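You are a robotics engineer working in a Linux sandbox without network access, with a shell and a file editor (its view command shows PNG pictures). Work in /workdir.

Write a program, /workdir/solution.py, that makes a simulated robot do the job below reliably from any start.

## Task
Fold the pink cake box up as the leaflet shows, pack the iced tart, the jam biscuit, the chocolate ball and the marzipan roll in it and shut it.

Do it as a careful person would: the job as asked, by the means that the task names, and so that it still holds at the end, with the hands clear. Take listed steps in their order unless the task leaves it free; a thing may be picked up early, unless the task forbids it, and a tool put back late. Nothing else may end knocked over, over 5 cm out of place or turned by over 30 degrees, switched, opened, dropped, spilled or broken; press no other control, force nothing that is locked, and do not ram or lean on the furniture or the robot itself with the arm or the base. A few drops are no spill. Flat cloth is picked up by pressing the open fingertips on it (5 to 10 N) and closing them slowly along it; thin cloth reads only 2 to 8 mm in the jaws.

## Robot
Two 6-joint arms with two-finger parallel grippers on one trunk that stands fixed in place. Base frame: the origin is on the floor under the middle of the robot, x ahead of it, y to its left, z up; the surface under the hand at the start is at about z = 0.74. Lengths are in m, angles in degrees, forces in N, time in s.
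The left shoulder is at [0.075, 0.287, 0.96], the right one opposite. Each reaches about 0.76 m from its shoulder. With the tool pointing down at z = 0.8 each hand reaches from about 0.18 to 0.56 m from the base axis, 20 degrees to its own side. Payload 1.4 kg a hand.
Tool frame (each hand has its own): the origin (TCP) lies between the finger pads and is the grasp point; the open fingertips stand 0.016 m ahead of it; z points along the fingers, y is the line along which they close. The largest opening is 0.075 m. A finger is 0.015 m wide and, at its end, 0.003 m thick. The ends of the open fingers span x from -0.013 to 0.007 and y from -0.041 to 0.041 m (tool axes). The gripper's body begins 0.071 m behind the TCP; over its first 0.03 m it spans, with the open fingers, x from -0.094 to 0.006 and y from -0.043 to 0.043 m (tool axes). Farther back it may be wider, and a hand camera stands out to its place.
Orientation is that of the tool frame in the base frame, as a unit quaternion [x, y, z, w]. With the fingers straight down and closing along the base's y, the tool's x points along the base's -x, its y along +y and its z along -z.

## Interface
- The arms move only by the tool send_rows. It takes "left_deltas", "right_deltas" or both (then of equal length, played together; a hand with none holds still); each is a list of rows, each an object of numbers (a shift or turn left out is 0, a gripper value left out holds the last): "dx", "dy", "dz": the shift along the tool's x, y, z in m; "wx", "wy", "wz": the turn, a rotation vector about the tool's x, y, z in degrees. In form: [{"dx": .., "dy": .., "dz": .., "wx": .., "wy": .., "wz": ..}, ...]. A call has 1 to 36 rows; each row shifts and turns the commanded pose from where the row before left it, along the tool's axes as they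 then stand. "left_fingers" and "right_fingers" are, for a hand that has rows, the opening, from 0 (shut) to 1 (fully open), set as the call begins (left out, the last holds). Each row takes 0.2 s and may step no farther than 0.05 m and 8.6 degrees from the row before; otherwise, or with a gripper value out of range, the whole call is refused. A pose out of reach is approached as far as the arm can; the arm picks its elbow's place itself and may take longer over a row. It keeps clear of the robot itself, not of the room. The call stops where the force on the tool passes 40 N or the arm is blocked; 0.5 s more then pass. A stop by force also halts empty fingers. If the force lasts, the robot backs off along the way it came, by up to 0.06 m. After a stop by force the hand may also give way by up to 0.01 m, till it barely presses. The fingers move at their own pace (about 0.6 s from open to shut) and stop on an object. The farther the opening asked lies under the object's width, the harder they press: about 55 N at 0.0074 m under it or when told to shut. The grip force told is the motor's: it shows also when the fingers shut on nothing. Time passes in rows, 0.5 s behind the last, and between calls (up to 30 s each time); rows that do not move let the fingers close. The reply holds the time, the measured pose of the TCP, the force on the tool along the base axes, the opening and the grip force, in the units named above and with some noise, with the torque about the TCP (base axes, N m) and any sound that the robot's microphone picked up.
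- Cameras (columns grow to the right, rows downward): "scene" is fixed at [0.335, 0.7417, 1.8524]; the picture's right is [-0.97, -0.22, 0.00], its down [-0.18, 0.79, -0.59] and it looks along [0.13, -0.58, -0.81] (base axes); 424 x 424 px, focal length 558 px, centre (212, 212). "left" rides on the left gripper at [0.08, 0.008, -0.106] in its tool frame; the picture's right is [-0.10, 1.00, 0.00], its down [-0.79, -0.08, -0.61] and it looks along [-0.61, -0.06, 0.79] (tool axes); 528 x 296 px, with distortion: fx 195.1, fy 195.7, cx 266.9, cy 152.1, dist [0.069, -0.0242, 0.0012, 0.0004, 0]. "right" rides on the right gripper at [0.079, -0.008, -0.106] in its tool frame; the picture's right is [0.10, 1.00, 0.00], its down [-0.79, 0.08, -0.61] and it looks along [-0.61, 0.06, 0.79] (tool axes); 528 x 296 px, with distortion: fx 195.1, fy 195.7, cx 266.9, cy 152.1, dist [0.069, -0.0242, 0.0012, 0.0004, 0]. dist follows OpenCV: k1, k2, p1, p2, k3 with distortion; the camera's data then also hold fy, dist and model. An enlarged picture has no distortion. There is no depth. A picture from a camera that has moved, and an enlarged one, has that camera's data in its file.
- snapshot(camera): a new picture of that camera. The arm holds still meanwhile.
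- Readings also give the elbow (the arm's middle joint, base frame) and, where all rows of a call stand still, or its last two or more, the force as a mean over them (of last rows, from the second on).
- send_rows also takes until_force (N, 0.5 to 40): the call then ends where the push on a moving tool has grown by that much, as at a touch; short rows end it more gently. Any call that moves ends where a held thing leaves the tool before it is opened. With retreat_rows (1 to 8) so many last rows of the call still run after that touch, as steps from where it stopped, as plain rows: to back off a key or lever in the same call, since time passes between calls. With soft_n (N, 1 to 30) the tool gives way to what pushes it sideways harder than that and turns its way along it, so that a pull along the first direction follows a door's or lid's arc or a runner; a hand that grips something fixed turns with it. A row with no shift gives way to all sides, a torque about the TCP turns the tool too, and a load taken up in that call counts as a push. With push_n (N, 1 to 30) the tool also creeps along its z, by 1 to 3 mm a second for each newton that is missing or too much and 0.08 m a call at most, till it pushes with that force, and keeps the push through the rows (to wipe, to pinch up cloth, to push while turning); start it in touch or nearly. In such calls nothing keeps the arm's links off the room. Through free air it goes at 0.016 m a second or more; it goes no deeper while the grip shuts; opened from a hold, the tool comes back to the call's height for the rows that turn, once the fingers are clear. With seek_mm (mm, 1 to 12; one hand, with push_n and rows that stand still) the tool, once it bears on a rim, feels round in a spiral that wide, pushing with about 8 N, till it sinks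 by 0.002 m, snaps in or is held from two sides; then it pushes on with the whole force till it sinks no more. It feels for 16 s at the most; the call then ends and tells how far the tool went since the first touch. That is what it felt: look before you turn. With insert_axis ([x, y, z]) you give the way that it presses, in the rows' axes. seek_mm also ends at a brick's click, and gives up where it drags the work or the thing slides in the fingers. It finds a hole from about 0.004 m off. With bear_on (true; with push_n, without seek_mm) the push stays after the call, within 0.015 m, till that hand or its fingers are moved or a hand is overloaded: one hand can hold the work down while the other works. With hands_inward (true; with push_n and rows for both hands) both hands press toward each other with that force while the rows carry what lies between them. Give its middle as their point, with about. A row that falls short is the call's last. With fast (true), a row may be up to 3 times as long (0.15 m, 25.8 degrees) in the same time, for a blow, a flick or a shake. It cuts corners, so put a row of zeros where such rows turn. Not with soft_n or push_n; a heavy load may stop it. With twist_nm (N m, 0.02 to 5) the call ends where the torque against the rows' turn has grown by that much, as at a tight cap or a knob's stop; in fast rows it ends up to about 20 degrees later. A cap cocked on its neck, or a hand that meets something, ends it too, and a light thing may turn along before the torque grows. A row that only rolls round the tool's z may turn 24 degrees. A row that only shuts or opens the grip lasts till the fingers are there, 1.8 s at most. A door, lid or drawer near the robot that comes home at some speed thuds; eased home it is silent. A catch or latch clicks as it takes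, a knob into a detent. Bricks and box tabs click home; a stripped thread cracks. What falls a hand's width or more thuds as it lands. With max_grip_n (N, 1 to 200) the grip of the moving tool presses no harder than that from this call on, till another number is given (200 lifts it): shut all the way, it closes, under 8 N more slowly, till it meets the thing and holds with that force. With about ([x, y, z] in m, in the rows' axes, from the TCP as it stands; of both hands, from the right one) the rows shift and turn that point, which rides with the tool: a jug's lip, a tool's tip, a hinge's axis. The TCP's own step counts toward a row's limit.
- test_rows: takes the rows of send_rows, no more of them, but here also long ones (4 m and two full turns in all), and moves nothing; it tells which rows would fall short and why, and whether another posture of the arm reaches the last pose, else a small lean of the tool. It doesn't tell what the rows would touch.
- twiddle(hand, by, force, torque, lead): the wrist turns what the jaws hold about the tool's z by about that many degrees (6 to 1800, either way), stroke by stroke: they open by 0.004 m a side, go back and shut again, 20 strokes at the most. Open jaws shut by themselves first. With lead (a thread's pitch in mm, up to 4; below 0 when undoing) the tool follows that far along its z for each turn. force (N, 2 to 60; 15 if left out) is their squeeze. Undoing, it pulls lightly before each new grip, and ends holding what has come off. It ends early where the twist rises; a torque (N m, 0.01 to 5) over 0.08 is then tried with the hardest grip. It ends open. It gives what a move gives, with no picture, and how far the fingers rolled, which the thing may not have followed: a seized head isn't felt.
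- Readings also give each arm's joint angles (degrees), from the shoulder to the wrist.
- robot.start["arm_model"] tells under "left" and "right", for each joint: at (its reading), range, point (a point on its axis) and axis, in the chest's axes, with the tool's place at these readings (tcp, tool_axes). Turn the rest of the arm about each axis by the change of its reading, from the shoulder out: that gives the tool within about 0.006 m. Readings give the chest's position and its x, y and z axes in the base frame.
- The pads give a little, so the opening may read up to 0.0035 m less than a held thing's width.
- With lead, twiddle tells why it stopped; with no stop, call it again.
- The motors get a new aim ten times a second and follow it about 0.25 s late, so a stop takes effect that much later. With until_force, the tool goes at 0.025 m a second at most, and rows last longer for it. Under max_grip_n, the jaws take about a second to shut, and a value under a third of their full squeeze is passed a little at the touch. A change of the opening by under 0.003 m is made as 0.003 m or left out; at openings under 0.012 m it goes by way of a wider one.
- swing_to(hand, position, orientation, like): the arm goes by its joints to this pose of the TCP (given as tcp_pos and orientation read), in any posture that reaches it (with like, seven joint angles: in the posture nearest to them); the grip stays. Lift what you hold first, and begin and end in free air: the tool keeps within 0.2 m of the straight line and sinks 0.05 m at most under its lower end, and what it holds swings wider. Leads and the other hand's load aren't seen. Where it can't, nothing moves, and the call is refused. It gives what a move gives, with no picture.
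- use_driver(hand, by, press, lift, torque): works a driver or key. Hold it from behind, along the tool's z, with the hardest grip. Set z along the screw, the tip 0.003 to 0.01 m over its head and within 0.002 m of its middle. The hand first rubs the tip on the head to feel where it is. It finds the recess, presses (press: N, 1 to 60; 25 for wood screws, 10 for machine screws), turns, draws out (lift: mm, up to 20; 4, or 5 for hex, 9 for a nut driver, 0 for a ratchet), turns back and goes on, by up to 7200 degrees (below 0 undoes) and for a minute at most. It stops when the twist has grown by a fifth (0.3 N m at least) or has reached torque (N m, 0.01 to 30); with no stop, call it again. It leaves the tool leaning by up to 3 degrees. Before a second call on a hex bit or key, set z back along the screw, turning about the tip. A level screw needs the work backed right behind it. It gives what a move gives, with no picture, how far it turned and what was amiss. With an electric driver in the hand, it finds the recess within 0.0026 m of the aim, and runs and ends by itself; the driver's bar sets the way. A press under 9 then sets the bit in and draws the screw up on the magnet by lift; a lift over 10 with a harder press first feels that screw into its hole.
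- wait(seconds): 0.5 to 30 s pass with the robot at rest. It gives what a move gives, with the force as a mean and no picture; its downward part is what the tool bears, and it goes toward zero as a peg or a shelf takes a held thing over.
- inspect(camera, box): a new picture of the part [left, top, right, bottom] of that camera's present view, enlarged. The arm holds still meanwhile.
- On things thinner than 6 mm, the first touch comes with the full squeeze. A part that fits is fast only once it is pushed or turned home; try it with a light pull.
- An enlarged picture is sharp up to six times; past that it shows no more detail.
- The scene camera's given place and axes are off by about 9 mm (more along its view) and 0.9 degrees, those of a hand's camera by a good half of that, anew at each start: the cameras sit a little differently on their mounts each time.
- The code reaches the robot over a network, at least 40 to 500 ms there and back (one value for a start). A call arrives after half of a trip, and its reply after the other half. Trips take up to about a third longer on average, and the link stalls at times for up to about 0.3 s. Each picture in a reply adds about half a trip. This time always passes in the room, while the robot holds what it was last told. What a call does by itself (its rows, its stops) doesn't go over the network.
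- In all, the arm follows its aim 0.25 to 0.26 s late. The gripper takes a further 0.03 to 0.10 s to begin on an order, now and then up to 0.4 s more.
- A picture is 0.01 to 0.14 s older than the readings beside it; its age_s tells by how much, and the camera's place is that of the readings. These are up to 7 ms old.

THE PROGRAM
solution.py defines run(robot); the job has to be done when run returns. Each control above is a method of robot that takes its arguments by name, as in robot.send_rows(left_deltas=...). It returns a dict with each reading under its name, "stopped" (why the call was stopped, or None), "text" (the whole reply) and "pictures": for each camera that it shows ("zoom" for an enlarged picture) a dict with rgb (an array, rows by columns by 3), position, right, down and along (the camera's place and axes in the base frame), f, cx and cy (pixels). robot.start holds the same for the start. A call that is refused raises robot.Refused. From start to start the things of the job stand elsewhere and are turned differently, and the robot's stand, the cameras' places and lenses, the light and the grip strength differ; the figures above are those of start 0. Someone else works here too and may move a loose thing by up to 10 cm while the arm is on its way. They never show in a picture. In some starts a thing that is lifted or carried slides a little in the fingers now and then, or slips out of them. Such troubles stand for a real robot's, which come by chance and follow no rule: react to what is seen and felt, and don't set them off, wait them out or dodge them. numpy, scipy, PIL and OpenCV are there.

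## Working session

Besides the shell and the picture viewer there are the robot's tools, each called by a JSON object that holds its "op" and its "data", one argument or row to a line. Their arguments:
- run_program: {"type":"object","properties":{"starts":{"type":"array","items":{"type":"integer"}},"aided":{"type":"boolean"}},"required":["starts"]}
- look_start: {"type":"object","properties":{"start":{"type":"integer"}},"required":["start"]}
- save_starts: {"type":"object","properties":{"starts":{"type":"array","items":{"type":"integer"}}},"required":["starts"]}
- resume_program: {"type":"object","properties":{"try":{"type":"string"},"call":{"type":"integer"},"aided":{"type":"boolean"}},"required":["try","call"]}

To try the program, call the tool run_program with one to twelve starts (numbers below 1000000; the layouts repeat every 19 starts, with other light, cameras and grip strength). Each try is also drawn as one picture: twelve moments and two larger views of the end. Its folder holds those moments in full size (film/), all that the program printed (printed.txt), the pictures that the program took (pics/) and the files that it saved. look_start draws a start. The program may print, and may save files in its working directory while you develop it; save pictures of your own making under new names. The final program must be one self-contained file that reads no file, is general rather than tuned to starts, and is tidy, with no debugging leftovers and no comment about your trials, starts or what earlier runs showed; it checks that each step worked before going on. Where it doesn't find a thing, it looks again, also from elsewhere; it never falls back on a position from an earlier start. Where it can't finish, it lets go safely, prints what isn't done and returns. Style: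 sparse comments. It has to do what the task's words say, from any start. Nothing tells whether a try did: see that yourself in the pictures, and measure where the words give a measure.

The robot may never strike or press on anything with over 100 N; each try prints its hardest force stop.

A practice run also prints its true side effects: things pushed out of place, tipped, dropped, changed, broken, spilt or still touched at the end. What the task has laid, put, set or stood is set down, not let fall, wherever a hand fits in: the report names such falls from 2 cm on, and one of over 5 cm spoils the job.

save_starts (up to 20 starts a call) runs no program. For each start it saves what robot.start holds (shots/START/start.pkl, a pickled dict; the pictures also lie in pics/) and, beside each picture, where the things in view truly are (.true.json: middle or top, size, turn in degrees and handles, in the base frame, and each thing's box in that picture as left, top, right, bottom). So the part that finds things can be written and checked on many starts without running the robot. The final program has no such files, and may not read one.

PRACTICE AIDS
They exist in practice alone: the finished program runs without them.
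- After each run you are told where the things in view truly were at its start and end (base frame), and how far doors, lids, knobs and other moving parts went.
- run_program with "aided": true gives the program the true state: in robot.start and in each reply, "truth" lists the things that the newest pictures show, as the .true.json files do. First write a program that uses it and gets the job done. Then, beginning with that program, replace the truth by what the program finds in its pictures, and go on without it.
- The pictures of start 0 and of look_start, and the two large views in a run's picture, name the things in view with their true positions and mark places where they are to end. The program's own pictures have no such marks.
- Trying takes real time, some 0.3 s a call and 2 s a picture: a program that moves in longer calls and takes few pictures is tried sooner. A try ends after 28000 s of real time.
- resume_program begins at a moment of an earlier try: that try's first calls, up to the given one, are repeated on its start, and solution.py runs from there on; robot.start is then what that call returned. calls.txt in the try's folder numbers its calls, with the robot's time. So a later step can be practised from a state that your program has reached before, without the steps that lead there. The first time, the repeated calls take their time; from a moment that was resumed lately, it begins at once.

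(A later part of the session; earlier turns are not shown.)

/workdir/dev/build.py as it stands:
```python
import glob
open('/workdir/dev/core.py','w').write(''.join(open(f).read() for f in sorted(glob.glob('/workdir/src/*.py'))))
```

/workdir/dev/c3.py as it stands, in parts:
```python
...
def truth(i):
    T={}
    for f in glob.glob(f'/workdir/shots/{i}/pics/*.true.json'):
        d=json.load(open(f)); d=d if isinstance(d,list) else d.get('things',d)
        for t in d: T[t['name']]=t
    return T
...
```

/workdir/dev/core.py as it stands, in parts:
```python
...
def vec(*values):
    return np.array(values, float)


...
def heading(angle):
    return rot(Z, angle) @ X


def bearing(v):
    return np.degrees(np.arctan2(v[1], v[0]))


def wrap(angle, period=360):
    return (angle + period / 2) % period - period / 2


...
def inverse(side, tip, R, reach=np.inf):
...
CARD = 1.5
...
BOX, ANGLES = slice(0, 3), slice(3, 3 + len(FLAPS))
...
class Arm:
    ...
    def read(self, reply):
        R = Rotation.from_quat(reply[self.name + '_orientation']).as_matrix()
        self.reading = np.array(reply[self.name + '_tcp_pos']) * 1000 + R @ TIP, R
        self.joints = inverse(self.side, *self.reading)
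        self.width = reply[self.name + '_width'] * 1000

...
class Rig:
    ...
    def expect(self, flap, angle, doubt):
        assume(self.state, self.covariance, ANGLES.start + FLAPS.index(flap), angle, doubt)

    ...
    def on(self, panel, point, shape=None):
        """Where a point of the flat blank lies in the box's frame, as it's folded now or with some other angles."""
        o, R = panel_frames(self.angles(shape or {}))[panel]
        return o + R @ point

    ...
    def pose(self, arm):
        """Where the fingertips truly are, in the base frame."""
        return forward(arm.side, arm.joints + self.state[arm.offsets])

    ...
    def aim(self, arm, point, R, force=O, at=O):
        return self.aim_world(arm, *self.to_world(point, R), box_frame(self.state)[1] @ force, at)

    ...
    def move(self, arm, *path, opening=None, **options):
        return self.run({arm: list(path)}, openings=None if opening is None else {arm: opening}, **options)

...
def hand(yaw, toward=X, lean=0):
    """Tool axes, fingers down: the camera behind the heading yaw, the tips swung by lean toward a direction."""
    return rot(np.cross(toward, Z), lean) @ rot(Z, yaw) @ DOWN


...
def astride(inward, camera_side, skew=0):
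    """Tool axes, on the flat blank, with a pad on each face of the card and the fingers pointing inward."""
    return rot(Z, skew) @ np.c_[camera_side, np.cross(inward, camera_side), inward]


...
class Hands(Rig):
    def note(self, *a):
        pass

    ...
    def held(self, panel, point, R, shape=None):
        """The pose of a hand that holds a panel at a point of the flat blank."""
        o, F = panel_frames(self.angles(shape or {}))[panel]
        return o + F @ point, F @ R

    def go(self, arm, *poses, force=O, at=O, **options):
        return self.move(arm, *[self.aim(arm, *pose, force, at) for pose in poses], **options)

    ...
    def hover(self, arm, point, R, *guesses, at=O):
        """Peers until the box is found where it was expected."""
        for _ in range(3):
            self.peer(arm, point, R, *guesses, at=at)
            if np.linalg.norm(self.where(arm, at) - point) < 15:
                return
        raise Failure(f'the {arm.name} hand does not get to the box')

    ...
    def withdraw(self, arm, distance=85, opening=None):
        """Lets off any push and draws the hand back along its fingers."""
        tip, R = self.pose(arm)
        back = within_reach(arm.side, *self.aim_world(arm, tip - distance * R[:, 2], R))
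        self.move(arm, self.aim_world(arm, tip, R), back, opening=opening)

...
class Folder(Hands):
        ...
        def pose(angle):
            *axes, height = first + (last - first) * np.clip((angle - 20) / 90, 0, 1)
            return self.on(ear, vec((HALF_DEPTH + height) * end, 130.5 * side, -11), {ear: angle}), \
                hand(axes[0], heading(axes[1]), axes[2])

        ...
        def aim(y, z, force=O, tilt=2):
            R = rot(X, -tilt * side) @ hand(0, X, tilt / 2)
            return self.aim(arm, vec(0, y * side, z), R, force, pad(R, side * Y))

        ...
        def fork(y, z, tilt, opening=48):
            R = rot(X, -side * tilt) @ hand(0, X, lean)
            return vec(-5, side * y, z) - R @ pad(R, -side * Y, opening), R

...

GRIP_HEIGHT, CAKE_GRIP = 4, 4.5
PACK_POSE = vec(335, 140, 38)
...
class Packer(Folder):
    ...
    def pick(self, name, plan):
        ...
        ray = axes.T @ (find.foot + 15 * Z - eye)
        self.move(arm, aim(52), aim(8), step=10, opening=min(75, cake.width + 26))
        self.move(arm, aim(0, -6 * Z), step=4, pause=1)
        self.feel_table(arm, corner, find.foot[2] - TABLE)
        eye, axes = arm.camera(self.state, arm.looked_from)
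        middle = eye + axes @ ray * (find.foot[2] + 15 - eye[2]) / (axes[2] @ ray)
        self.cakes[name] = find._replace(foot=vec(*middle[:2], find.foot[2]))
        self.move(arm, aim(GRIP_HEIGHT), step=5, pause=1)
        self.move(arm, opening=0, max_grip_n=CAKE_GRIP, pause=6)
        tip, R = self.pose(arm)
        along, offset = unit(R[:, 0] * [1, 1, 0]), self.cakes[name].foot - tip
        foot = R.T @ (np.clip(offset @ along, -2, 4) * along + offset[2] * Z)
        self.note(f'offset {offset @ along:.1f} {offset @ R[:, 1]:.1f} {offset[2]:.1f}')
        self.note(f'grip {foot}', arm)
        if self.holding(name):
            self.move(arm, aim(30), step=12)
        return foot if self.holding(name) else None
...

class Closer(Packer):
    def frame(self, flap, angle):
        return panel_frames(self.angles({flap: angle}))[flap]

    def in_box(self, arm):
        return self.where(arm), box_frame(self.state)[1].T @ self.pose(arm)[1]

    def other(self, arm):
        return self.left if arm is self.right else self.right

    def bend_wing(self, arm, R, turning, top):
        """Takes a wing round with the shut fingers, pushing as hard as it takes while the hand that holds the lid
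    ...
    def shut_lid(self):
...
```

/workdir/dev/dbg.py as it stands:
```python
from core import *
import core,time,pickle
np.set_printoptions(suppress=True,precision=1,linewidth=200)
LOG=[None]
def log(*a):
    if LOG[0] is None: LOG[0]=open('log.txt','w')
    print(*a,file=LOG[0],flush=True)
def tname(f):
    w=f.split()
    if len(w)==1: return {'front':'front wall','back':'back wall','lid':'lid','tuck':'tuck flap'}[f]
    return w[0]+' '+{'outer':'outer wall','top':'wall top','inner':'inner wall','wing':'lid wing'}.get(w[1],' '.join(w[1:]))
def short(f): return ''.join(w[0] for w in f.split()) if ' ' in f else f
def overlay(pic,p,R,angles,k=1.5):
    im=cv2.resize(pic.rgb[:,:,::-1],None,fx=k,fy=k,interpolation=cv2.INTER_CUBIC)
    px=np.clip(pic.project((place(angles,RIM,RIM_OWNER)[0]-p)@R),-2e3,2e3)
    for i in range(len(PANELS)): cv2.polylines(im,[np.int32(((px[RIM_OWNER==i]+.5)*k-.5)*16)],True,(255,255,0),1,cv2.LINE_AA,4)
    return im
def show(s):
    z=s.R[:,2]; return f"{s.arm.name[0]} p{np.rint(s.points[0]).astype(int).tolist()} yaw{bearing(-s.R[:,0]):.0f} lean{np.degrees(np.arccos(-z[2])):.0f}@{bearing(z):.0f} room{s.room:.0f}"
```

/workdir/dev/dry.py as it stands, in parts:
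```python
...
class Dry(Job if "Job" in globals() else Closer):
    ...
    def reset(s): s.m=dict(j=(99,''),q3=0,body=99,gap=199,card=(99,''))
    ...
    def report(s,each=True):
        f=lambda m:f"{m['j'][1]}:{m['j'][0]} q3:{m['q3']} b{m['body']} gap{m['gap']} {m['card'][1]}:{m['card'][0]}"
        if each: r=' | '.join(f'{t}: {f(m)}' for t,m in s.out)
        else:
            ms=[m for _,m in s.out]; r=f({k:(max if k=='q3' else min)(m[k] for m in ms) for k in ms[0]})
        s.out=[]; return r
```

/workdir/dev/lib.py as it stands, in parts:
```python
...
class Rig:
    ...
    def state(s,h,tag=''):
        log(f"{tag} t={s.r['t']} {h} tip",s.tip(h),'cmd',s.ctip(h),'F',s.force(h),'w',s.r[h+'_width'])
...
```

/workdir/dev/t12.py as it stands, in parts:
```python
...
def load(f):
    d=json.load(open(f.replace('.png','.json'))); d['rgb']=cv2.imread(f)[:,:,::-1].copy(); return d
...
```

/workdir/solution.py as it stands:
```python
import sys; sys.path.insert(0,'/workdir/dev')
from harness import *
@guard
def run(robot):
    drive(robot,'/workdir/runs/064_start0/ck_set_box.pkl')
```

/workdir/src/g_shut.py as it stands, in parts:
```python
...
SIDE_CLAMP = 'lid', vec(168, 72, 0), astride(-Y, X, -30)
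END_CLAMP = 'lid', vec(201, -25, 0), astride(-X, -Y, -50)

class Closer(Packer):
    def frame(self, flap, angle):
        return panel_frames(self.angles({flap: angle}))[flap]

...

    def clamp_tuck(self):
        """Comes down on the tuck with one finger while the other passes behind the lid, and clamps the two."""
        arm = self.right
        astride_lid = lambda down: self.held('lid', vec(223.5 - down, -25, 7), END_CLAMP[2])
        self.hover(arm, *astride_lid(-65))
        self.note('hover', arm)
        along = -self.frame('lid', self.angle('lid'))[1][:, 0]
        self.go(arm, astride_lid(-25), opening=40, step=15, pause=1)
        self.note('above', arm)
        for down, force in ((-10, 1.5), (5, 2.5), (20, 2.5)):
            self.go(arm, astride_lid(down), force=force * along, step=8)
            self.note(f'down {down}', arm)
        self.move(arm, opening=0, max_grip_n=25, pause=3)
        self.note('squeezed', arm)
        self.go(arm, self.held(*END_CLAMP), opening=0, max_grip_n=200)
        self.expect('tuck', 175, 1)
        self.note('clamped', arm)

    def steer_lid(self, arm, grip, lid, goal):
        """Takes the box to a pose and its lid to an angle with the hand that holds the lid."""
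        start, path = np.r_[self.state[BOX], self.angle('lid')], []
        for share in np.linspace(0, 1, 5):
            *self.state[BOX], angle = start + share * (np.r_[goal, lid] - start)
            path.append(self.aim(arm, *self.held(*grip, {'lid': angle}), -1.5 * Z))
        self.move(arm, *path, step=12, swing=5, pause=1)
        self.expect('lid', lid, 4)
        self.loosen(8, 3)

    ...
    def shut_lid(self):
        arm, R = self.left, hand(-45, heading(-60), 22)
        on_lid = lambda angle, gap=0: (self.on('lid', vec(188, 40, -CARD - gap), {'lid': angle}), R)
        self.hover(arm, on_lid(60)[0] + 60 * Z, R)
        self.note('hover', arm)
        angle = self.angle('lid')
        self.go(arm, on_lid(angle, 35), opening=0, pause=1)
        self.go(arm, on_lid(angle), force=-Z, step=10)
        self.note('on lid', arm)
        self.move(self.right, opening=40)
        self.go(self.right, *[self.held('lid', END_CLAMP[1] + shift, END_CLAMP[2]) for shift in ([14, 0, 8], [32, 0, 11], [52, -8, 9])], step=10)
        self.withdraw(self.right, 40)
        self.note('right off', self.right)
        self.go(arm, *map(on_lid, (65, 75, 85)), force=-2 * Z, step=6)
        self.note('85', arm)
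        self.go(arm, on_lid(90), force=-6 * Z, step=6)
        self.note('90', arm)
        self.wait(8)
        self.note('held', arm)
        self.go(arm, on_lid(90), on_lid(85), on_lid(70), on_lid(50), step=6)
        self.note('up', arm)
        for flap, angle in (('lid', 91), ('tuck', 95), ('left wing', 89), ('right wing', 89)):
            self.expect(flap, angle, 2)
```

```bash
cd /workdir && cp -r src bak/src_067 && python3 - <<'E'
p='src/g_shut.py'; s=open(p).read()
s=s.replace("END_CLAMP = 'lid', vec(201, -25, 0), astride(-X, -Y, -50)","FORK = 'lid', vec(201, 5, 7), astride(-X, -Y, -50)")
a=s.index("    def clamp_tuck"); b=s.index("    def steer_lid")
s=s[:a]+'''    def fork(self, out=0, up=0):
        return self.held('lid', FORK[1] + vec(out, 0, -up), FORK[2])

    def fork_tuck(self):
        """Comes down on the tuck with one finger while the other passes behind the lid; the tuck's spring is the grip."""
        arm = self.right
        self.hover(arm, *self.fork(88))
        self.note('hover', arm)
        along = -self.frame('lid', self.angle('lid'))[1][:, 0]
        self.go(arm, self.fork(48), opening=40, step=15, pause=1)
        self.note('above', arm)
        for out, force in ((33, 1.5), (18, 2.5), (3, 2.5)):
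            self.go(arm, self.fork(out), force=force * along, step=8)
            self.note(f'down {out}', arm)
        self.go(arm, self.fork(), force=1.5 * along, opening=14, max_grip_n=200, pause=3)
        self.expect('tuck', 150, 4)
        self.note('squeezed', arm)

'''+s[b:]
s=s.replace("END_CLAMP","FORK")
s=s.replace("self.steer_lid(self.right, FORK, 60,","self.steer_lid(self.right, FORK, 62,")
a=s.index("        on_lid = lambda"); b=s.index("        self.note('85', arm)")
s=s[:a]+'''        on_lid = lambda angle, gap=0: (self.on('lid', vec(182, 55, -CARD - gap), {'lid': angle}), R)
        self.hover(arm, on_lid(60)[0] + 60 * Z, R)
        self.note('hover', arm)
        angle = 162 - self.angle('back')
        self.expect('lid', angle, 2)
        self.run({arm: [self.aim(arm, *on_lid(angle, 35))], self.right: [self.aim(self.right, *self.fork(), -Z)]}, openings={arm: 0}, step=10, pause=1)
        self.note('low', self.right)
        self.go(arm, on_lid(angle), force=-2 * Z, step=10)
        self.note('on lid', arm)
        self.go(self.right, self.fork(2, 5), opening=24, pause=1)
        self.note('opened', self.right)
        for out in (12, 24, 40):
            self.expect('lid', angle + out / 8, 2)
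            self.run({arm: [self.aim(arm, *on_lid(angle + out / 8), -2 * Z)], self.right: [self.aim(self.right, *self.fork(out, 5))]}, step=8)
            self.note(f'out {out}', self.right)
        self.withdraw(self.right, 50)
        self.note('right off', self.right)
        self.go(arm, on_lid(85), force=-2 * Z, step=6)
'''+s[b:]
open(p,'w').write(s)
p='src/h_job.py'; s=open(p).read()
s=s.replace("clamp_tuck","fork_tuck").replace("END_CLAMP","FORK")
open(p,'w').write(s)
E
python3 dev/build.py; sed -i 's#runs/064_start0/ck_set_box#runs/067_start0/ck_crease_lid#' solution.py
```

```text
(no output)
```

{"op": "resume_program", "data": {
  "try": "067_start0",
  "call": 460,
  "aided": true
}}

```text
start 0: the program ran to its end; ended at 875 s after 64 calls; force stops 0; side effects: none; picture: runs/068_start0/film.png
truly, at the start (base frame, m): pink cake box middle [0.407, 0.15, 0.741], turned -84.0 degrees; iced tart middle [0.486, -0.153, 0.756], turned -41.0 degrees; pink cake box inside top [0.411, 0.15, 0.742], turned -84.0 degrees; jam biscuit middle [0.558, -0.216, 0.756], turned -41.0 degrees; chocolate ball middle [0.407, -0.244, 0.759], turned -41.0 degrees; marzipan roll middle [0.48, -0.307, 0.756], turned -35.0 degrees; cake sheet middle [0.483, -0.23, 0.744], turned -41.0 degrees; pink cake box front wall middle [0.323, 0.141, 0.741], turned to 0.0 degrees (shut 90.0, open 0.0); pink cake box right front ear middle [0.337, 0.028, 0.741], turned to -0.0 degrees (shut 90.0, open 0.0); pink cake box left front ear middle [0.312, 0.254, 0.741], turned to -0.0 degrees (shut 90.0, open 0.0); pink cake box right inner wall middle [0.426, -0.022, 0.741], turned to 0.0 degrees (shut 90.0, open 0.0); pink cake box right outer wall middle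 [0.42, 0.034, 0.741], turned to -0.0 degrees (shut 90.0, open 0.0); pink cake box right wall top middle [0.423, 0.005, 0.741], turned to 0.0 degrees (shut 90.0, open 0.0); pink cake box left outer wall middle [0.394, 0.266, 0.741], turned to -0.0 degrees (shut 90.0, open 0.0); pink cake box left wall top middle [0.391, 0.294, 0.741], turned to 0.0 degrees (shut 90.0, open 0.0); pink cake box back wall middle [0.491, 0.159, 0.741], turned to -0.0 degrees (shut 90.0, open 0.0)
truly, at the end (base frame, m): pink cake box middle [0.441, 0.01, 0.741], turned -61.0 degrees; iced tart middle [0.481, -0.007, 0.754], turned -9.0 degrees; pink cake box inside top [0.444, 0.012, 0.742], turned -61.0 degrees; jam biscuit middle [0.413, 0.025, 0.754], turned -11.0 degrees; chocolate ball middle [0.412, -0.24, 0.759], turned -48.0 degrees; marzipan roll middle [0.441, -0.035, 0.754], turned 29.0 degrees; cake sheet middle [0.483, -0.23, 0.744], turned -41.0 degrees; pink cake box tuck flap middle [0.397, -0.014, 0.83], turned to 95.8 degrees (shut 90.0, open 0.0); pink cake box right lid wing middle [0.477, -0.062, 0.807], turned to 96.3 degrees (shut 90.0, open 0.0); pink cake box right wall top middle [0.484, -0.068, 0.793], turned to 88.4 degrees (shut 90.0, open 0.0); pink cake box right outer wall middle [0.485, -0.07, 0.767], turned to 89.5 degrees (shut 90.0, open 0.0); pink cake box front wall middle [0.389, -0.018, 0.767], turned to 89.5 degrees (shut 90.0, open 0.0); pink cake box lid middle [0.448, 0.014, 0.822], turned to 59.1 degrees (shut 90.0, open 0.0); pink cake box left wall top middle [0.398, 0.088, 0.793], turned to 86.9 degrees (shut 90.0, open 0.0); pink cake box left lid wing middle [0.398, 0.081, 0.807], turned to 87.7 degrees (shut 90.0, open 0.0); pink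 cake box left outer wall middle [0.397, 0.09, 0.767], turned to 89.5 degrees (shut 90.0, open 0.0)
truly, parts that move: pink cake box front wall turns from 90 (shut) to 0 (open) degrees: 0 at the start, 0 to 89.6 on the way, 89.5 at the end; pink cake box right front ear turns from 90 (shut) to 0 (open) degrees: -0 at the start, -0 to 89.5 on the way, 89.5 at the end; pink cake box left front ear turns from 90 (shut) to 0 (open) degrees: -0 at the start, -0 to 89.5 on the way, 89.5 at the end; pink cake box right inner wall turns from 90 (shut) to 0 (open) degrees: 0 at the start, 0 to 90.8 on the way, 90.8 at the end; pink cake box right outer wall turns from 90 (shut) to 0 (open) degrees: -0 at the start, -0 to 89.5 on the way, 89.5 at the end; pink cake box right wall top turns from 90 (shut) to 0 (open) degrees: 0 at the start, 0 to 88.6 on the way, 88.4 at the end; pink cake box left outer wall turns from 90 (shut) to 0 (open) degrees: -0 at the start, -0 to 89.5 on the way, 89.5 at the end; pink cake box left wall top turns from 90 (shut) to 0 (open) degrees: 0 at the start, 0 to 87 on the way, 86.9 at the end
```

```bash
cd /workdir; cat runs/068_start0/log.txt | cut -c1-200 | sed 's/rw=91(95)//'
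```

```text
463 796s hover r [  6.2   7.7 220. ] f [ 0.  0. -0.] w75 | lid=14(13) tuck=56(61) rw=97(95) | [349 123  10] tilt1 [339 128  12]
465 798s above r [ 18.    5.1 184.4] f [ 0.5  0.7 -0. ] w40 | lid=14(13) tuck=56(61) rw=96(95) | [349 123  10] tilt1 [339 128  12]
467 800s down 33 r [ 22.6   2.6 167.9] f [ 0.4  0.6 -1.2] w40 | lid=14(13) tuck=79(61) rw=96(95) | [349 123  10] tilt1 [339 128  12]
469 801s down 18 r [ 21.2   2.2 149.9] f [ 0.9  0.5 -1.7] w40 | lid=14(13) tuck=108(61) rw=96(95) | [349 122  10] tilt1 [339 128  12]
471 803s down 3 r [ 23.7   2.2 133.8] f [ 0.8  0.2 -1.3] w40 | lid=15(13) tuck=128(61) rw=96(95) | [349 122  10] tilt1 [339 128  12]
473 804s squeezed r [ 29.7   3.2 135.4] f [ 0.2  0.2 -0.8] w14 | lid=15(13) tuck=155(150) rw=96(95) | [350 122  11] tilt1 [339 128  12]
== ck hand_over_lid call 476 t 809.4
  look#478 l ok=True shift 6 n136 sp0.000 bare0.23 su2 0.0s lw=13(0)
478 812s hover l [ 61.7 156.1 155.3] f [0. 0. 0.] w75 | tuck=155(150) lw=13(0) rw=96(95) | [349 120  10]  [345 129  12]
482 816s goal 24 lag -5 dr 3 push [0.  0.  0.5] l [ 46.3 112.2 122.3] f [ 0.5 -1.2 -0.3] w0 | tuck=155(150) lw=29(0) rw=96(95) | [349 120  10]  [345 129  12]
484 818s goal 48 lag -4 dr 1 push [ 0.  -0.2  0.8] l [ 35.9 105.3 123.3] f [-0.2 -0.8 -0. ] w0 | tuck=157(150) lw=47(0) rw=96(95) | [349 120  10]  [345 129  12]
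486 819s goal 72 lag -3 dr -1 push [ 0.  -0.3  1.2] l [ 29.5  95.2 123.8] f [-0.5 -0.9 -0. ] w0 | tuck=156(150) lw=68(0) rw=96(95) | [349 120  11]  [345 129  12]
488 820s goal 96 lag -4 dr -6 push [ 0.  -0.2  1.4] l [ 27.9  83.5 122.9] f [-0.2 -1.4  0. ] w0 | tuck=157(150) lw=90(0) rw=96(95) | [349 120  11]  [345 129  12]
490 822s goal 106 lag -2 dr -1 push [0.  0.3 1.2] l [ 25.7  77.4 123.4] f [ 0.3 -1.6 -0.2] w0 | tuck=157(150) lw=102(0) rw=96(95) | [349 120  10]  [345 129  12]
492 826s guided l [-19.9  77.8  66.4] f [ 0.6 -1.8  0.1] w0 | lid=55(54) tuck=157(150) lw=106(0) rw=96(95) | [352 122  10]  [345 129  12]
495 830s lowered r [-27.    6.8  81.1] f [-3.4 -3.   0.6] w14 | lid=64(62) tuck=157(150) rw=96(95) | [353 123  10]  [345 129  12]
  look#497 l ok=True shift 8 n217 sp0.000 bare0.01 su1 0.1s tuck=157(150)
497 835s hover l [-10.9  52.9 148.4] f [0. 0. 0.] w75 | back=91(92) lid=64(64) tuck=157(150) rw=96(95) | [353 123  10]  [350 133  11]
  # 498 ["right hand out of reach, approached as far as the arm can: row 2 (row 2: the arm would meet the robot's body; short by 0.006 m and 5.0 degrees)"]
499 837s low r [-33.6   4.5  76. ] f [-7.2 -5.   3.7] w14 | back=91(92) lid=67(70) tuck=157(150) rw=96(95) | [354 124  10]  [350 133  11]
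501 839s on lid l [-17.   55.3  74.2] f [ 0.6  0.6 -1. ] w0 | lid=73(70) tuck=157(150) rw=96(95) | [355 123  10]  [350 133  11]
  # 502 ["right hand out of reach, approached as far as the arm can: row 1 (row 1: the arm would meet the robot's body; short by 0.003 m and 4.0 degrees)"]
503 841s opened r [-37.    2.2  64.3] f [-7.2 -5.   4.1] w24 | lid=74(70) tuck=138(150) rw=96(95) | [357 123  11]  [350 133  11]
  # 504 ["right hand out of reach, approached as far as the arm can: row 1 (row 1: the arm would meet the robot's body; short by 0.005 m and 5.0 degrees)"]
505 842s out 12 r [-37.1   2.1  64.2] f [-5.7 -3.7  3.3] w24 | lid=74(72) tuck=138(150) rw=96(95) | [357 123  11]  [350 133  11]
  # 506 ["right hand out of reach, approached as far as the arm can: row 1 (row 1: the arm would meet the robot's body; short by 0.007 m and 4.0 degrees)"]
507 843s out 24 r [-37.8   1.5  62.6] f [-4.8 -3.1  2.9] w24 | lid=76(73) tuck=138(150) rw=96(95) | [357 123  11]  [350 133  11]
  # 508 ["right hand out of reach, approached as far as the arm can: row 1 (row 1: the arm would meet the robot's body; short by 0.008 m and 2.0 degrees)"]
509 844s out 40 r [-38.1   1.4  61.3] f [-4.8 -3.1  2.9] w24 | lid=77(75) tuck=138(150) rw=96(95) | [357 123  11]  [350 133  11]
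  # 510 ["right hand out of reach, approached as far as the arm can: row 1 (row 1: the arm would meet the robot's body; short by 0.004 m and 1.0 degrees)"]
511 846s right off r [-38.1   1.3  61.2] f [-4.6 -2.9  2.8] w24 | lid=77(75) tuck=138(150) rw=96(95) | [357 123  11]  [350 133  11]
513 847s 85 l [-18.8  56.   58. ] f [ 0.8 -0.2 -3.1] w0 | lid=84(75) tuck=158(150) rw=96(95) | [358 124  11]  [350 133  11]
515 849s 90 l [-19.5  56.2  56.9] f [  2.   -1.8 -12.6] w0 | lid=84(75) tuck=159(150) rw=96(95) | [358 124  11]  [350 133  11]
517 858s held l [-19.1  56.1  56.9] f [  1.9  -1.8 -12.4] w0 | lid=85(75) tuck=159(150) rw=96(95) | [358 123  11]  [350 133  11]
519 862s up l [-5.1 59.2 92. ] f [-0.1 -0.   3.2] w0 | lid=78(75) tuck=130(150) rw=96(95) | [362 125  12]  [350 133  11]
  look#522 l ok=True shift 3 n179 sp0.000 bare0.13 su16 0.1s lid=77(91) tuck=129(95) rw=96(89)
522 866s end l [-67.8  64.5 163.8] f [-0. -0. -0.] w74 | lid=77(91) tuck=129(95) rw=96(89) | [362 125  12]  [352 134  11]
== ck close_lid call 524 t 874.5
```

```bash
cd /workdir && grep -n -e touch -e offset runs/067_start0/log.txt | cut -d'|' -f1; sed -n 40,56p runs/067_start0/calls.txt | cut -c1-150; ls runs/067_start0/pics | sed -n 1,200p | tr '\n' ' ' | cut -c1-1500; cat dev/c7.py
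```

```text
4:338 587s touch -6.4 
5:340 593s offset 3.5 1.1 -7.7 
12:358 620s touch -6.4 
13:360 627s offset 1.0 -0.6 -7.1 
20:378 655s touch -3.6 
21:380 662s offset 5.2 5.5 -11.4 
28:398 690s touch -4.8 
29:400 697s offset 3.2 1.4 -6.7 
40 62.7 s send_rows
41 64.0 s send_rows
42 65.3 s send_rows
43 65.4 s snapshot
44 67.1 s send_rows
45 67.2 s snapshot
46 68.8 s send_rows
47 69.0 s snapshot
48 70.8 s send_rows
49 72.2 s send_rows
50 77.9 s send_rows
51 79.4 s send_rows
52 79.6 s snapshot
53 80.9 s send_rows
54 82.2 s send_rows
55 83.5 s send_rows
56 83.7 s snapshot
378_right.json 378_right.png 380_right.json 380_right.png 382_right.json 382_right.png 387_right.json 387_right.png 391_right.json 391_right.png 393_right.json 393_right.png 395_right.json 395_right.png 399_right.json 399_right.png 401_right.json 401_right.png 403_right.json 403_right.png 408_right.json 408_right.png 412_right.json 412_right.png 414_right.json 414_right.png 416_right.json 416_right.png 420_right.json 420_right.png 422_right.json 422_right.png 424_right.json 424_right.png 429_right.json 429_right.png 433_right.json 433_right.png 435_right.json 435_right.png 437_right.json 437_right.png 441_right.json 441_right.png 443_right.json 443_right.png 445_right.json 445_right.png 450_right.json 450_right.png 453_right.json 453_right.png 456_right.json 456_right.png 458_right.json 458_right.png 462_right.json 462_right.png 465_left.json 465_left.png 468_left.json 468_left.png 471_right.json 471_right.png 475_right.json 475_right.png 478_right.json 478_right.png 480_right.json 480_right.png 485_right.json 485_right.png 487_right.json 487_right.png 491_right.json 491_right.png 493_right.json 493_right.png 495_right.json 495_right.png 497_right.json 497_right.png 499_right.json 499_right.png 501_right.json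 501_right.png 503_right.json 503_right.png 505_right.json 505_right.png 512_right.json 512_right.png 515_right.json 515_right.png 517_right.json 517_right.png 519_right.json 519_right.png 521_right.json 521_right.png 523_right.json 523_right.png 525_right.json 525_right.
from harness import *
import sys
S=pickle.load(open(f'/workdir/runs/{sys.argv[1]}/cakes.pkl','rb')); ns=list(map(int,sys.argv[2:]))
ims=[s['data']['rgb'][:,:,::-1] for s in S if s['n'] in ns]; ims+=[0*ims[0]]*(-len(ims)%3)
cv2.imwrite('../m.png',np.vstack([np.hstack(ims[i:i+3]) for i in range(0,len(ims),3)]))
```

```bash
cd /workdir/dev && python3 c7.py 067_start0 374 376 381 384 386 392 && python3 - <<'E'
from harness import *
S=pickle.load(open('/workdir/runs/067_start0/cakes.pkl','rb'))
for s in S:
    if 372<s['n']<393:
        t=s['truth'].get('chocolate ball'); k=s['known'].get('chocolate ball')
        print(s['n'],s['by'],s['pose'][0],f"w{s['w']:.0f}",t and (np.array(t['centre'])*1e3,t['tilt'],t['size']),k and k.foot)
E
```

```text
374 recheck [ 402.5 -243.   822.6] w75 (array([ 407., -244.,  759.]), 0, [0.042, 0.041, 0.03]) None
376 recheck [ 404.4 -246.4  798. ] w75 (array([ 407., -244.,  759.]), 0, [0.042, 0.041, 0.03]) None
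384 look [329.2 195.2 821.2] w32 (array([337., 192., 817.]), 1, [0.042, 0.041, 0.03]) [ 406.6 -247.   744. ]
386 put [331.2 194.8 780.4] w32 (array([341., 194., 782.]), 3, [0.042, 0.041, 0.03]) [ 406.6 -247.   744. ]
392 recheck [335.3 195.1 842.6] w75 (array([344., 195., 757.]), 0, [0.042, 0.041, 0.03]) None
```

View /workdir/m.png

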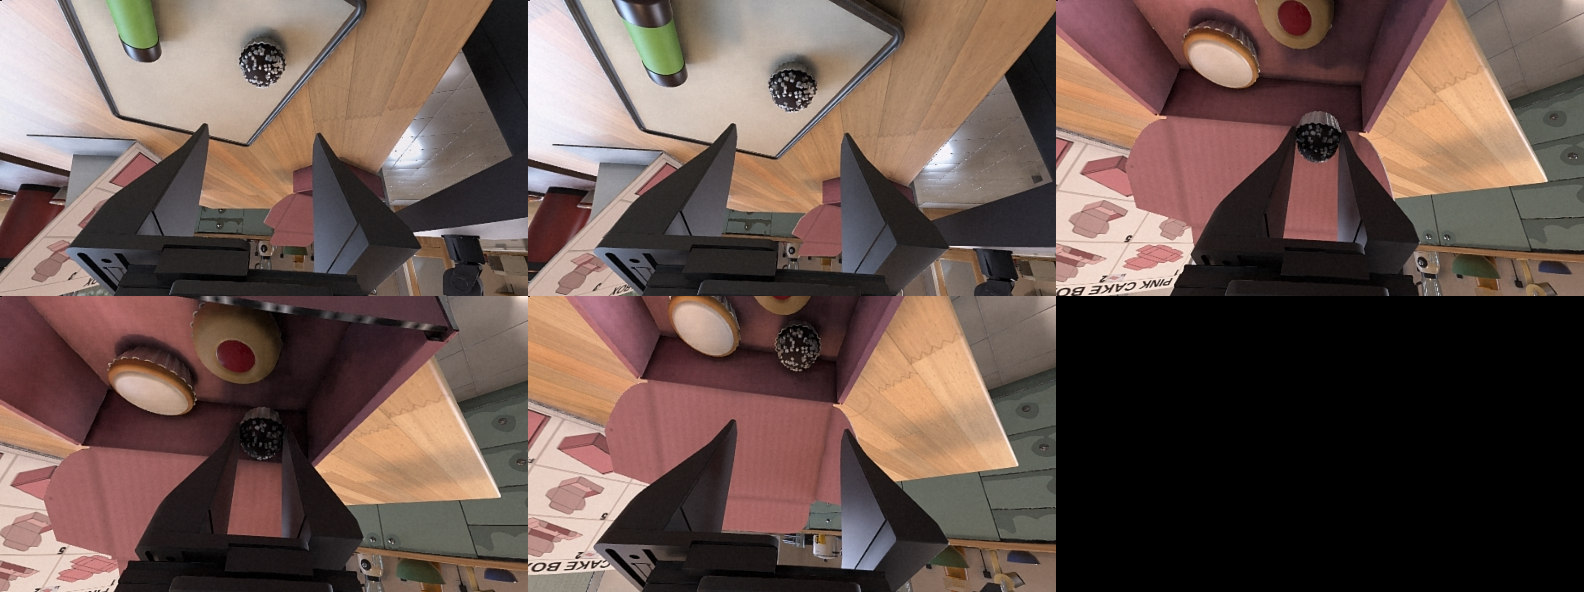

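```bash
cd /workdir/dev && python3 - <<'E'
from harness import *
import json,glob
for i in range(19):
    T={}
    for f in glob.glob(f'/workdir/shots/{i}/pics/*.true.json'):
        d=json.load(open(f)); 
        for t in (d if isinstance(d,list) else d.get('things',d.get('truth',[]))): T[t['name']]=t
    tr=T['cake sheet']; B=rot(Z,tr['yaw']); c=np.array(tr['centre'])*1e3
    print(i,tr['size'],tr.get('foot_top_z'),*[np.rint(((np.array(T[n]['centre'])*1e3-c)@B)[:2]) for n in CAKES if n in T], round(wrap(T['marzipan roll']['yaw']-tr['yaw'],180)) if 'marzipan roll' in T else '')
E
```

```text
0 [0.2, 0.26, 0.008] [0.74, 0.748] [-48.  60.] [47. 60.] [-48. -60.] [ 48. -60.] 6Traceback (most recent call last):
  File "<stdin>", line 8, in <module>
KeyError: 'cake sheet'
```

```bash
cd /workdir/dev && cat c3.py | head -12; python3 - <<'E'
from c3 import *
for i in range(19):
    T=truth(i); P=np.array([T[n]['centre'][:2] for n in CAKES])*1e3; c=P.mean(0)
    tr=T.get('cake sheet')
    print(i,np.rint(c),np.rint(np.linalg.norm(P-c,axis=1)),tr and (tr['size'],np.rint(np.array(tr['centre'][:2])*1e3-c),tr['yaw']),[round(wrap(bearing(p-c)-T['iced tart']['yaw'])) for p in P],round(wrap(T['marzipan roll']['yaw']-T['iced tart']['yaw'],180)))
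E
```

```text
from harness import *
import glob,json
def truth(i):
    T={}
    for f in glob.glob(f'/workdir/shots/{i}/pics/*.true.json'):
        d=json.load(open(f)); d=d if isinstance(d,list) else d.get('things',d)
        for t in d: T[t['name']]=t
    return T
if __name__=='__main__':
  rows=[]
  for i in range(19):
    s=pickle.load(open(f'/workdir/shots/{i}/start.pkl','rb')); T=truth(i); c=np.mean([T[n]['centre'] for n in CAKES if n in T],0)*1e3; ims=[]
0 [ 483. -230.] [77. 77. 77. 77.] ([0.2, 0.26, 0.008], array([0., 0.]), -41.0) [129, 52, -129, -51] 6
1 [ 516. -156.] [77. 77. 77. 77.] None [128, 51, -129, -52] 6
2 [ 480. -232.] [77. 77. 77. 76.] None [129, 51, -129, -52] 6
3 [ 467. -183.] [76. 77. 77. 77.] None [129, 51, -129, -51] 6
4 [ 353. -266.] [77. 77. 77. 77.] ([0.2, 0.26, 0.008], array([-0.,  0.]), -14.0) [129, 52, -128, -51] 6
5 [ 578. -306.] [77. 77. 77. 77.] ([0.2, 0.26, 0.008], array([0., 0.]), 103.0) [128, 51, -129, -52] 6
6 [ 352. -159.] [77. 77. 77. 77.] ([0.2, 0.26, 0.008], array([-0.,  0.]), -98.0) [128, 51, -129, -52] 6
7 [ 314. -256.] [77. 77. 77. 77.] ([0.2, 0.26, 0.008], array([-0.,  0.]), -88.0) [128, 51, -129, -52] 6
8 [ 389. -232.] [77. 77. 77. 77.] ([0.2, 0.26, 0.008], array([0., 0.]), -125.0) [128, 51, -129, -51] 6
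9 [ 266. -185.] [77. 77. 77. 77.] ([0.2, 0.26, 0.008], array([-0.,  0.]), 2.0) [129, 52, -128, -51] 6
10 [ 410. -190.] [77. 77. 77. 77.] None [129, 51, -129, -51] 6
11 [ 488. -255.] [77. 76. 77. 77.] None [128, 51, -129, -51] 6
12 [ 474. -136.] [77. 77. 77. 77.] None [129, 52, -128, -51] 6
13 [ 460. -256.] [77. 77. 77. 77.] None [129, 52, -128, -51] 6
14 [ 430. -116.] [77. 77. 77. 77.] None [129, 52, -128, -51] 6
15 [ 345. -246.] [77. 77. 76. 77.] ([0.2, 0.26, 0.008], array([0., 0.]), -36.0) [129, 51, -129, -52] 6
16 [ 565. -167.] [76. 77. 77. 76.] ([0.2, 0.26, 0.008], array([0., 0.]), 95.0) [129, 52, -128, -51] 6
17 [ 400. -180.] [77. 76. 77. 77.] ([0.2, 0.26, 0.008], array([ 0., -0.]), -33.0) [129, 52, -128, -51] 6
18 [ 541. -175.] [77. 77. 77. 77.] None [129, 51, -129, -51] 6
```

```bash
cd /workdir/runs/067_start0/pics && python3 - <<'E'
import cv2,numpy as np
ims=[cv2.resize(cv2.imread(f'{n}_right.png')[40:200,170:400],None,fx=2.3,fy=2.3,interpolation=cv2.INTER_CUBIC) for n in (387,408,429,433,450,437)]
cv2.imwrite('/workdir/m.png',np.vstack([np.hstack(ims[:3]),np.hstack(ims[3:])]))
E
```

```text
(no output)
```

View /workdir/m.png

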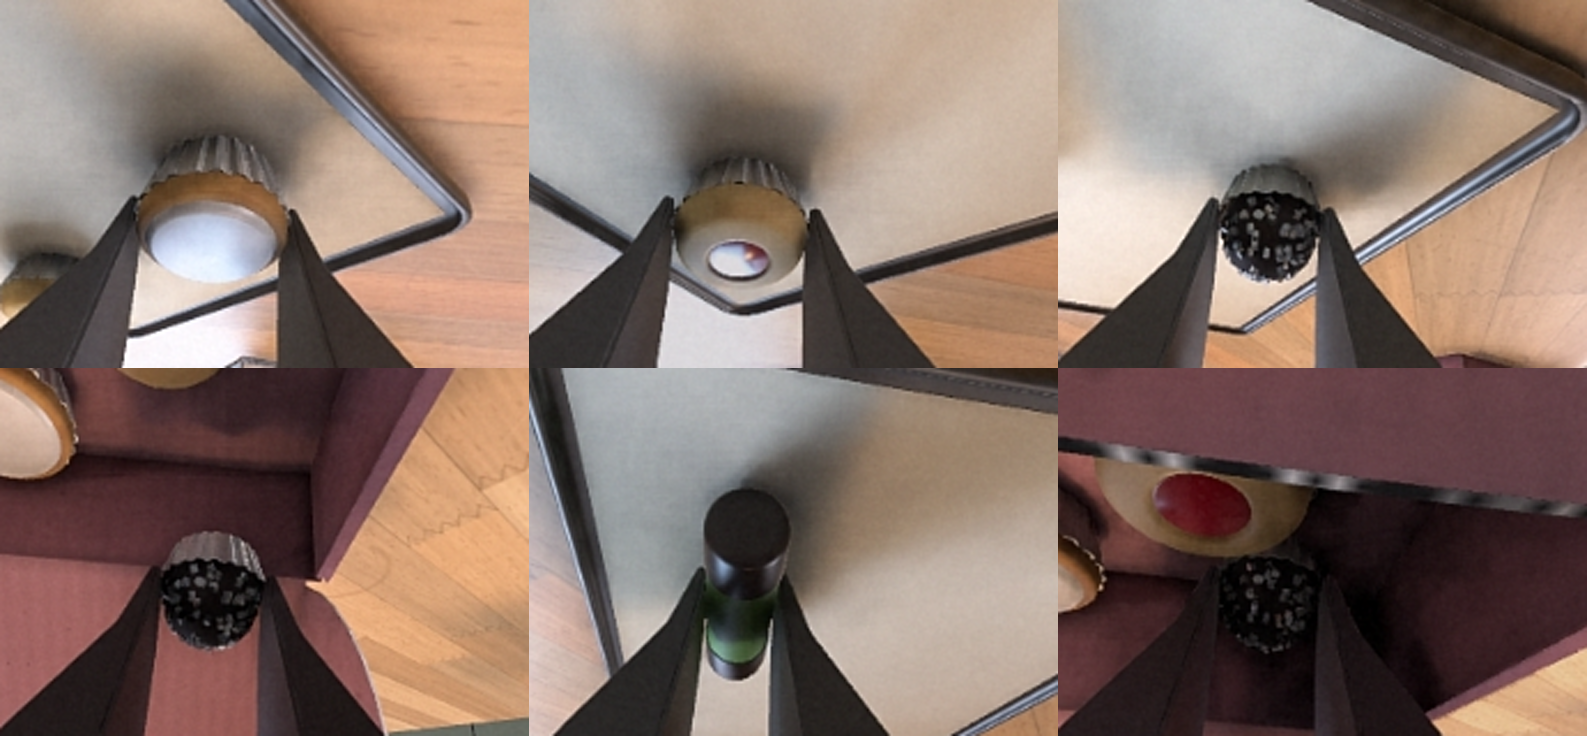

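```bash
cd /workdir && sed -i 's/^GRIP_HEIGHT, CAKE_GRIP = 4, 4.5/GRIP_HEIGHT, CAKE_GRIP = 2, 4.5/' src/f_pack.py && python3 - <<'E'
p='src/f_pack.py'; s=open(p).read()
s=s.replace("""        self.move(arm, opening=0, max_grip_n=CAKE_GRIP""","""        self.note(f'before {self.cakes[name].foot - self.pose(arm)[0]}')
        self.move(arm, opening=0, max_grip_n=CAKE_GRIP""")
open(p,'w').write(s)
p='src/g_shut.py'; s=open(p).read()
s=s.replace("self.steer_lid(self.right, FORK, 62, self.state[BOX].copy())","self.steer_lid(self.right, FORK, 62, SHUT_POSE)")
s=s.replace("\n\n\nclass Closer","\nSHUT_POSE = vec(400, 130, 20)\n\n\nclass Closer")
open(p,'w').write(s)
E
python3 dev/build.py; cd dev; cat > d15.py <<'E'
from dry import *
import core
for goal in [(345,129,12),(390,130,12),(390,130,25),(420,130,12),(420,130,25),(400,100,20),(400,160,20),(440,130,20)]:
    core.SHUT_POSE[:]=goal
    d=Dry(345,129,12,front=90,back=92,lid=54,tuck=150,lw=89,rw=92,lo=90,lt=90,li=90,ro=90,rt=90,ri=90,lfe=90,lbe=90,rfe=90,rbe=90)
    d.skip=['lid','tuck','lw','rw']
    for arm,p in ((d.right,d.fork()),(d.left,(vec(-20,130,100),hand(90,heading(-75),50)))):
        arm.command=arm.reading=d.aim(arm,*p); arm.joints=inverse(arm.side,*arm.command)
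    d.right.width=14; d.reset()
    d.steer_lid(d.right,FORK,62,core.SHUT_POSE); d.note('steer'); d.shut_lid()
    o=d.out; d.out=[x for x in o if x[0] in('steer','low','out 40','right off')]; a=d.report(); d.out=o
    print(goal,d.report(False),'||',a)
E
python3 d15.py
```

```text
(345, 129, 12) rJ4:-21 q3:154 b-94 gap16 table:-8 || steer: rJ4:15 q3:138 b-29 gap124 front:17 | low: rJ4:1 q3:138 b-39 gap25 front:6 | out 40: rJ4:-10 q3:143 b-73 gap16 front:11 | right off: rJ4:-21 q3:154 b-94 gap19 table:-8
(390, 130, 12) rJ4:-16 q3:150 b-60 gap16 table:0 || steer: rJ4:19 q3:136 b-9 gap124 front:17 | low: rJ4:5 q3:133 b-1 gap25 front:6 | out 40: rJ4:-6 q3:139 b-37 gap16 front:11 | right off: rJ4:-16 q3:150 b-60 gap19 table:0
(390, 130, 25) rJ4:-17 q3:152 b-26 gap16 table:-5 || steer: rJ4:21 q3:136 b-3 gap124 front:17 | low: rJ4:6 q3:133 b26 gap25 front:6 | out 40: rJ4:-8 q3:142 b-10 gap16 front:11 | right off: rJ4:-17 q3:152 b-26 gap19 table:-5
(420, 130, 12) rJ4:-12 q3:149 b-36 gap16 front:6 || steer: rJ4:22 q3:136 b-2 gap124 front:17 | low: rJ4:9 q3:128 b24 gap25 front:6 | out 40: rJ4:-3 q3:135 b-13 gap16 front:11 | right off: rJ4:-12 q3:147 b-36 gap19 table:9
(420, 130, 25) rJ4:-12 q3:149 b0 gap16 front:6 || steer: rJ4:25 q3:136 b4 gap124 front:17 | low: rJ4:11 q3:129 b53 gap25 front:6 | out 40: rJ4:-3 q3:137 b16 gap16 front:11 | right off: rJ4:-12 q3:148 b0 gap19 table:11
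(400, 100, 20) rJ4:-23 q3:156 b-36 gap16 table:-20 || steer: rJ4:18 q3:138 b-3 gap124 front:17 | low: rJ4:2 q3:138 b20 gap25 front:6 | out 40: rJ4:-12 q3:145 b-16 gap16 front:11 | right off: rJ4:-23 q3:156 b-36 gap19 table:-20
(400, 160, 20) rJ4:-11 q3:149 b-28 gap16 front:6 || steer: rJ4:25 q3:136 b-2 gap115 front:17 | low: rJ4:11 q3:126 b26 gap25 front:6 | out 40: rJ4:-1 q3:134 b-10 gap16 front:11 | right off: rJ4:-11 q3:146 b-28 gap19 table:14
(440, 130, 20) rJ4:-10 q3:149 b2 gap16 front:6 || steer: rJ4:26 q3:136 b6 gap124 front:17 | low: rJ4:12 q3:126 b59 gap25 front:6 | out 40: rJ4:-1 q3:134 b21 gap16 front:11 | right off: rJ4:-10 q3:145 b2 gap19 front:15
```

```bash
cd /workdir && python3 - <<'E'
p='src/g_shut.py'; s=open(p).read()
s=s.replace("""        return self.held('lid', FORK[1] + vec(out, 0, -up), FORK[2])
""","""        \"\"\"The pose astride the lid and the folded tuck; the hand doesn't follow a lid that is nearly shut.\"\"\"
        F = self.frame('lid', min(self.angle('lid'), 58))[1]
        return self.on('lid', FORK[1]) + F @ vec(out, 0, -up), F @ FORK[2]
""")
s=s.replace("self.steer_lid(self.right, FORK, 62, SHUT_POSE)","self.steer_lid(self.right, FORK, 58, SHUT_POSE)")
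s=s.replace("vec(201, 5, 7), astride(-X, -Y, -50)","vec(201, -5, 7), astride(-X, -Y, -45)")
s=s.replace("self.withdraw(self.right, 50)","self.go(self.right, self.fork(55, 35))")
open(p,'w').write(s)
E
python3 dev/build.py; cd dev; sed -i 's/d.right,FORK,62/d.right,FORK,58/' d15.py; python3 d15.py
```

```text
(345, 129, 12) rJ4:20 q3:149 b-61 gap19 front:12 || steer: rJ4:25 q3:138 b-28 gap133 front:21 | low: rJ4:20 q3:139 b-34 gap34 front:12 | out 40: rJ4:21 q3:144 b-61 gap21 front:17 | right off: rJ4:24 q3:144 b-24 gap19 front:28
(390, 130, 12) rJ4:24 q3:149 b-24 gap19 front:12 || steer: rJ4:29 q3:137 b10 gap133 front:21 | low: rJ4:24 q3:133 b4 gap34 front:12 | out 40: rJ4:24 q3:139 b-24 gap21 front:17 | right off: rJ4:27 q3:139 b19 gap19 front:28
(390, 130, 25) rJ4:24 q3:149 b4 gap19 front:12 || steer: rJ4:30 q3:137 b19 gap133 front:21 | low: rJ4:26 q3:134 b32 gap34 front:12 | out 40: rJ4:24 q3:142 b4 gap21 front:17 | right off: rJ4:27 q3:142 b37 gap19 front:28
(420, 130, 12) lJ3:26 q3:149 b1 gap19 front:12 || steer: rJ4:32 q3:137 b19 gap133 front:21 | low: rJ4:27 q3:129 b30 gap34 front:12 | out 40: rJ4:27 q3:135 b1 gap21 front:17 | right off: rJ4:29 q3:136 b45 gap19 front:28
(420, 130, 25) lJ3:26 q3:149 b19 gap19 front:12 || steer: rJ4:32 q3:137 b19 gap133 front:21 | low: rJ4:30 q3:129 b59 gap34 front:12 | out 40: rJ4:28 q3:137 b30 gap21 front:17 | right off: rJ4:31 q3:137 b67 gap19 front:28
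(400, 100, 20) rJ4:21 q3:149 b-3 gap19 front:12 || steer: rJ4:27 q3:138 b19 gap133 front:21 | low: rJ4:22 q3:138 b26 gap34 front:12 | out 40: rJ4:21 q3:146 b-3 gap21 front:17 | right off: rJ4:24 q3:146 b40 gap19 front:28
(400, 160, 20) lJ3:26 q3:149 b3 gap19 front:12 || steer: rJ4:33 q3:137 b19 gap125 front:21 | low: rJ4:30 q3:126 b32 gap34 front:12 | out 40: rJ4:28 q3:134 b3 gap21 front:17 | right off: rJ4:30 q3:134 b40 gap19 front:28
(440, 130, 20) lJ3:26 q3:149 b19 gap19 front:12 || steer: rJ4:32 q3:137 b19 gap133 front:21 | low: rJ4:31 q3:126 b65 gap34 front:12 | out 40: rJ4:29 q3:134 b35 gap21 front:17 | right off: rJ4:31 q3:134 b79 gap19 front:28
```

```bash
cd /workdir && sed -i 's/SHUT_POSE = vec(400, 130, 20)/SHUT_POSE = vec(420, 130, 22)/' src/g_shut.py && python3 dev/build.py && sed -i 's#runs/067_start0/ck_crease_lid#runs/064_start0/ck_set_box#' solution.py
```

```text
(no output)
```

{"op": "resume_program", "data": {
  "try": "064_start0",
  "call": 330,
  "aided": true
}}

```text
start 0: the program ran to its end; ended at 875 s after 194 calls; force stops 0; side effects: none; picture: runs/069_start0/film.png
truly, at the start (base frame, m): pink cake box middle [0.407, 0.15, 0.741], turned -84.0 degrees; iced tart middle [0.486, -0.153, 0.756], turned -41.0 degrees; pink cake box inside top [0.411, 0.15, 0.742], turned -84.0 degrees; jam biscuit middle [0.558, -0.216, 0.756], turned -41.0 degrees; chocolate ball middle [0.407, -0.244, 0.759], turned -41.0 degrees; marzipan roll middle [0.48, -0.307, 0.756], turned -35.0 degrees; cake sheet middle [0.483, -0.23, 0.744], turned -41.0 degrees; pink cake box front wall middle [0.323, 0.141, 0.741], turned to 0.0 degrees (shut 90.0, open 0.0); pink cake box right front ear middle [0.337, 0.028, 0.741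], turned to -0.0 degrees (shut 90.0, open 0.0); pink cake box left front ear middle [0.312, 0.254, 0.741], turned to -0.0 degrees (shut 90.0, open 0.0); pink cake box right inner wall middle [0.426, -0.022, 0.741], turned to 0.0 degrees (shut 90.0, open 0.0); pink cake box right outer wall middle [0.42, 0.034, 0.741], turned to -0.0 degrees (shut 90.0, open 0.0); pink cake box right wall top middle [0.423, 0.005, 0.741], turned to 0.0 degrees (shut 90.0, open 0.0); pink cake box left outer wall middle [0.394, 0.266, 0.741], turned to -0.0 degrees (shut 90.0, open 0.0); pink cake box left wall top middle [0.391, 0.294, 0.741], turned to 0.0 degrees (shut 90.0, open 0.0); pink cake box back wall middle [0.491, 0.159, 0.741], turned to -0.0 degrees (shut 90.0, open 0.0)
truly, at the end (base frame, m): cake sheet middle [0.483, -0.23, 0.744], turned -41.0 degrees; pink cake box left wall top middle [0.396, 0.215, 0.793], turned to 86.9 degrees (shut 90.0, open 0.0); pink cake box left outer wall middle [0.395, 0.217, 0.767], turned to 89.5 degrees (shut 90.0, open 0.0); pink cake box left inner wall middle [0.397, 0.213, 0.768], turned to 92.3 degrees (shut 90.0, open 0.0); pink cake box left lid wing middle [0.397, 0.209, 0.771], turned to 88.8 degrees (shut 90.0, open 0.0); pink cake box lid middle [0.426, 0.132, 0.791], turned to 90.8 degrees (shut 90.0, open 0.0); pink cake box tuck flap middle [0.375, 0.114, 0.766], turned to 96.0 degrees (shut 90.0, open 0.0); pink cake box front wall middle [0.371, 0.112, 0.767], turned to 89.2 degrees (shut 90.0, open 0.0); pink cake box back wall middle [0.481, 0.151, 0.767], turned to 91.5 degrees (shut 90.0, open 0.0); pink cake box right wall top middle [0.456, 0.048, 0.793], turned to 88.5 degrees (shut 90.0, open 0.0); pink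 cake box right outer wall middle [0.457, 0.046, 0.767], turned to 89.5 degrees (shut 90.0, open 0.0); pink cake box right lid wing middle [0.452, 0.053, 0.771], turned to 89.7 degrees (shut 90.0, open 0.0); pink cake box right inner wall middle [0.455, 0.051, 0.768], turned to 90.7 degrees (shut 90.0, open 0.0)
truly, parts that move: pink cake box front wall turns from 90 (shut) to 0 (open) degrees: 0 at the start, 0 to 89.6 on the way, 89.2 at the end; pink cake box right front ear turns from 90 (shut) to 0 (open) degrees: -0 at the start, -0 to 89.5 on the way, 89.5 at the end; pink cake box left front ear turns from 90 (shut) to 0 (open) degrees: -0 at the start, -0 to 89.5 on the way, 89.5 at the end; pink cake box right inner wall turns from 90 (shut) to 0 (open) degrees: 0 at the start, 0 to 90.7 on the way, 90.7 at the end; pink cake box right outer wall turns from 90 (shut) to 0 (open) degrees: -0 at the start, -0 to 89.5 on the way, 89.5 at the end; pink cake box right wall top turns from 90 (shut) to 0 (open) degrees: 0 at the start, 0 to 88.6 on the way, 88.5 at the end; pink cake box left outer wall turns from 90 (shut) to 0 (open) degrees: -0 at the start, -0 to 89.5 on the way, 89.5 at the end; pink cake box left wall top turns from 90 (shut) to 0 (open) degrees: 0 at the start, 0 to 87 on the way, 86.9 at the end
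```

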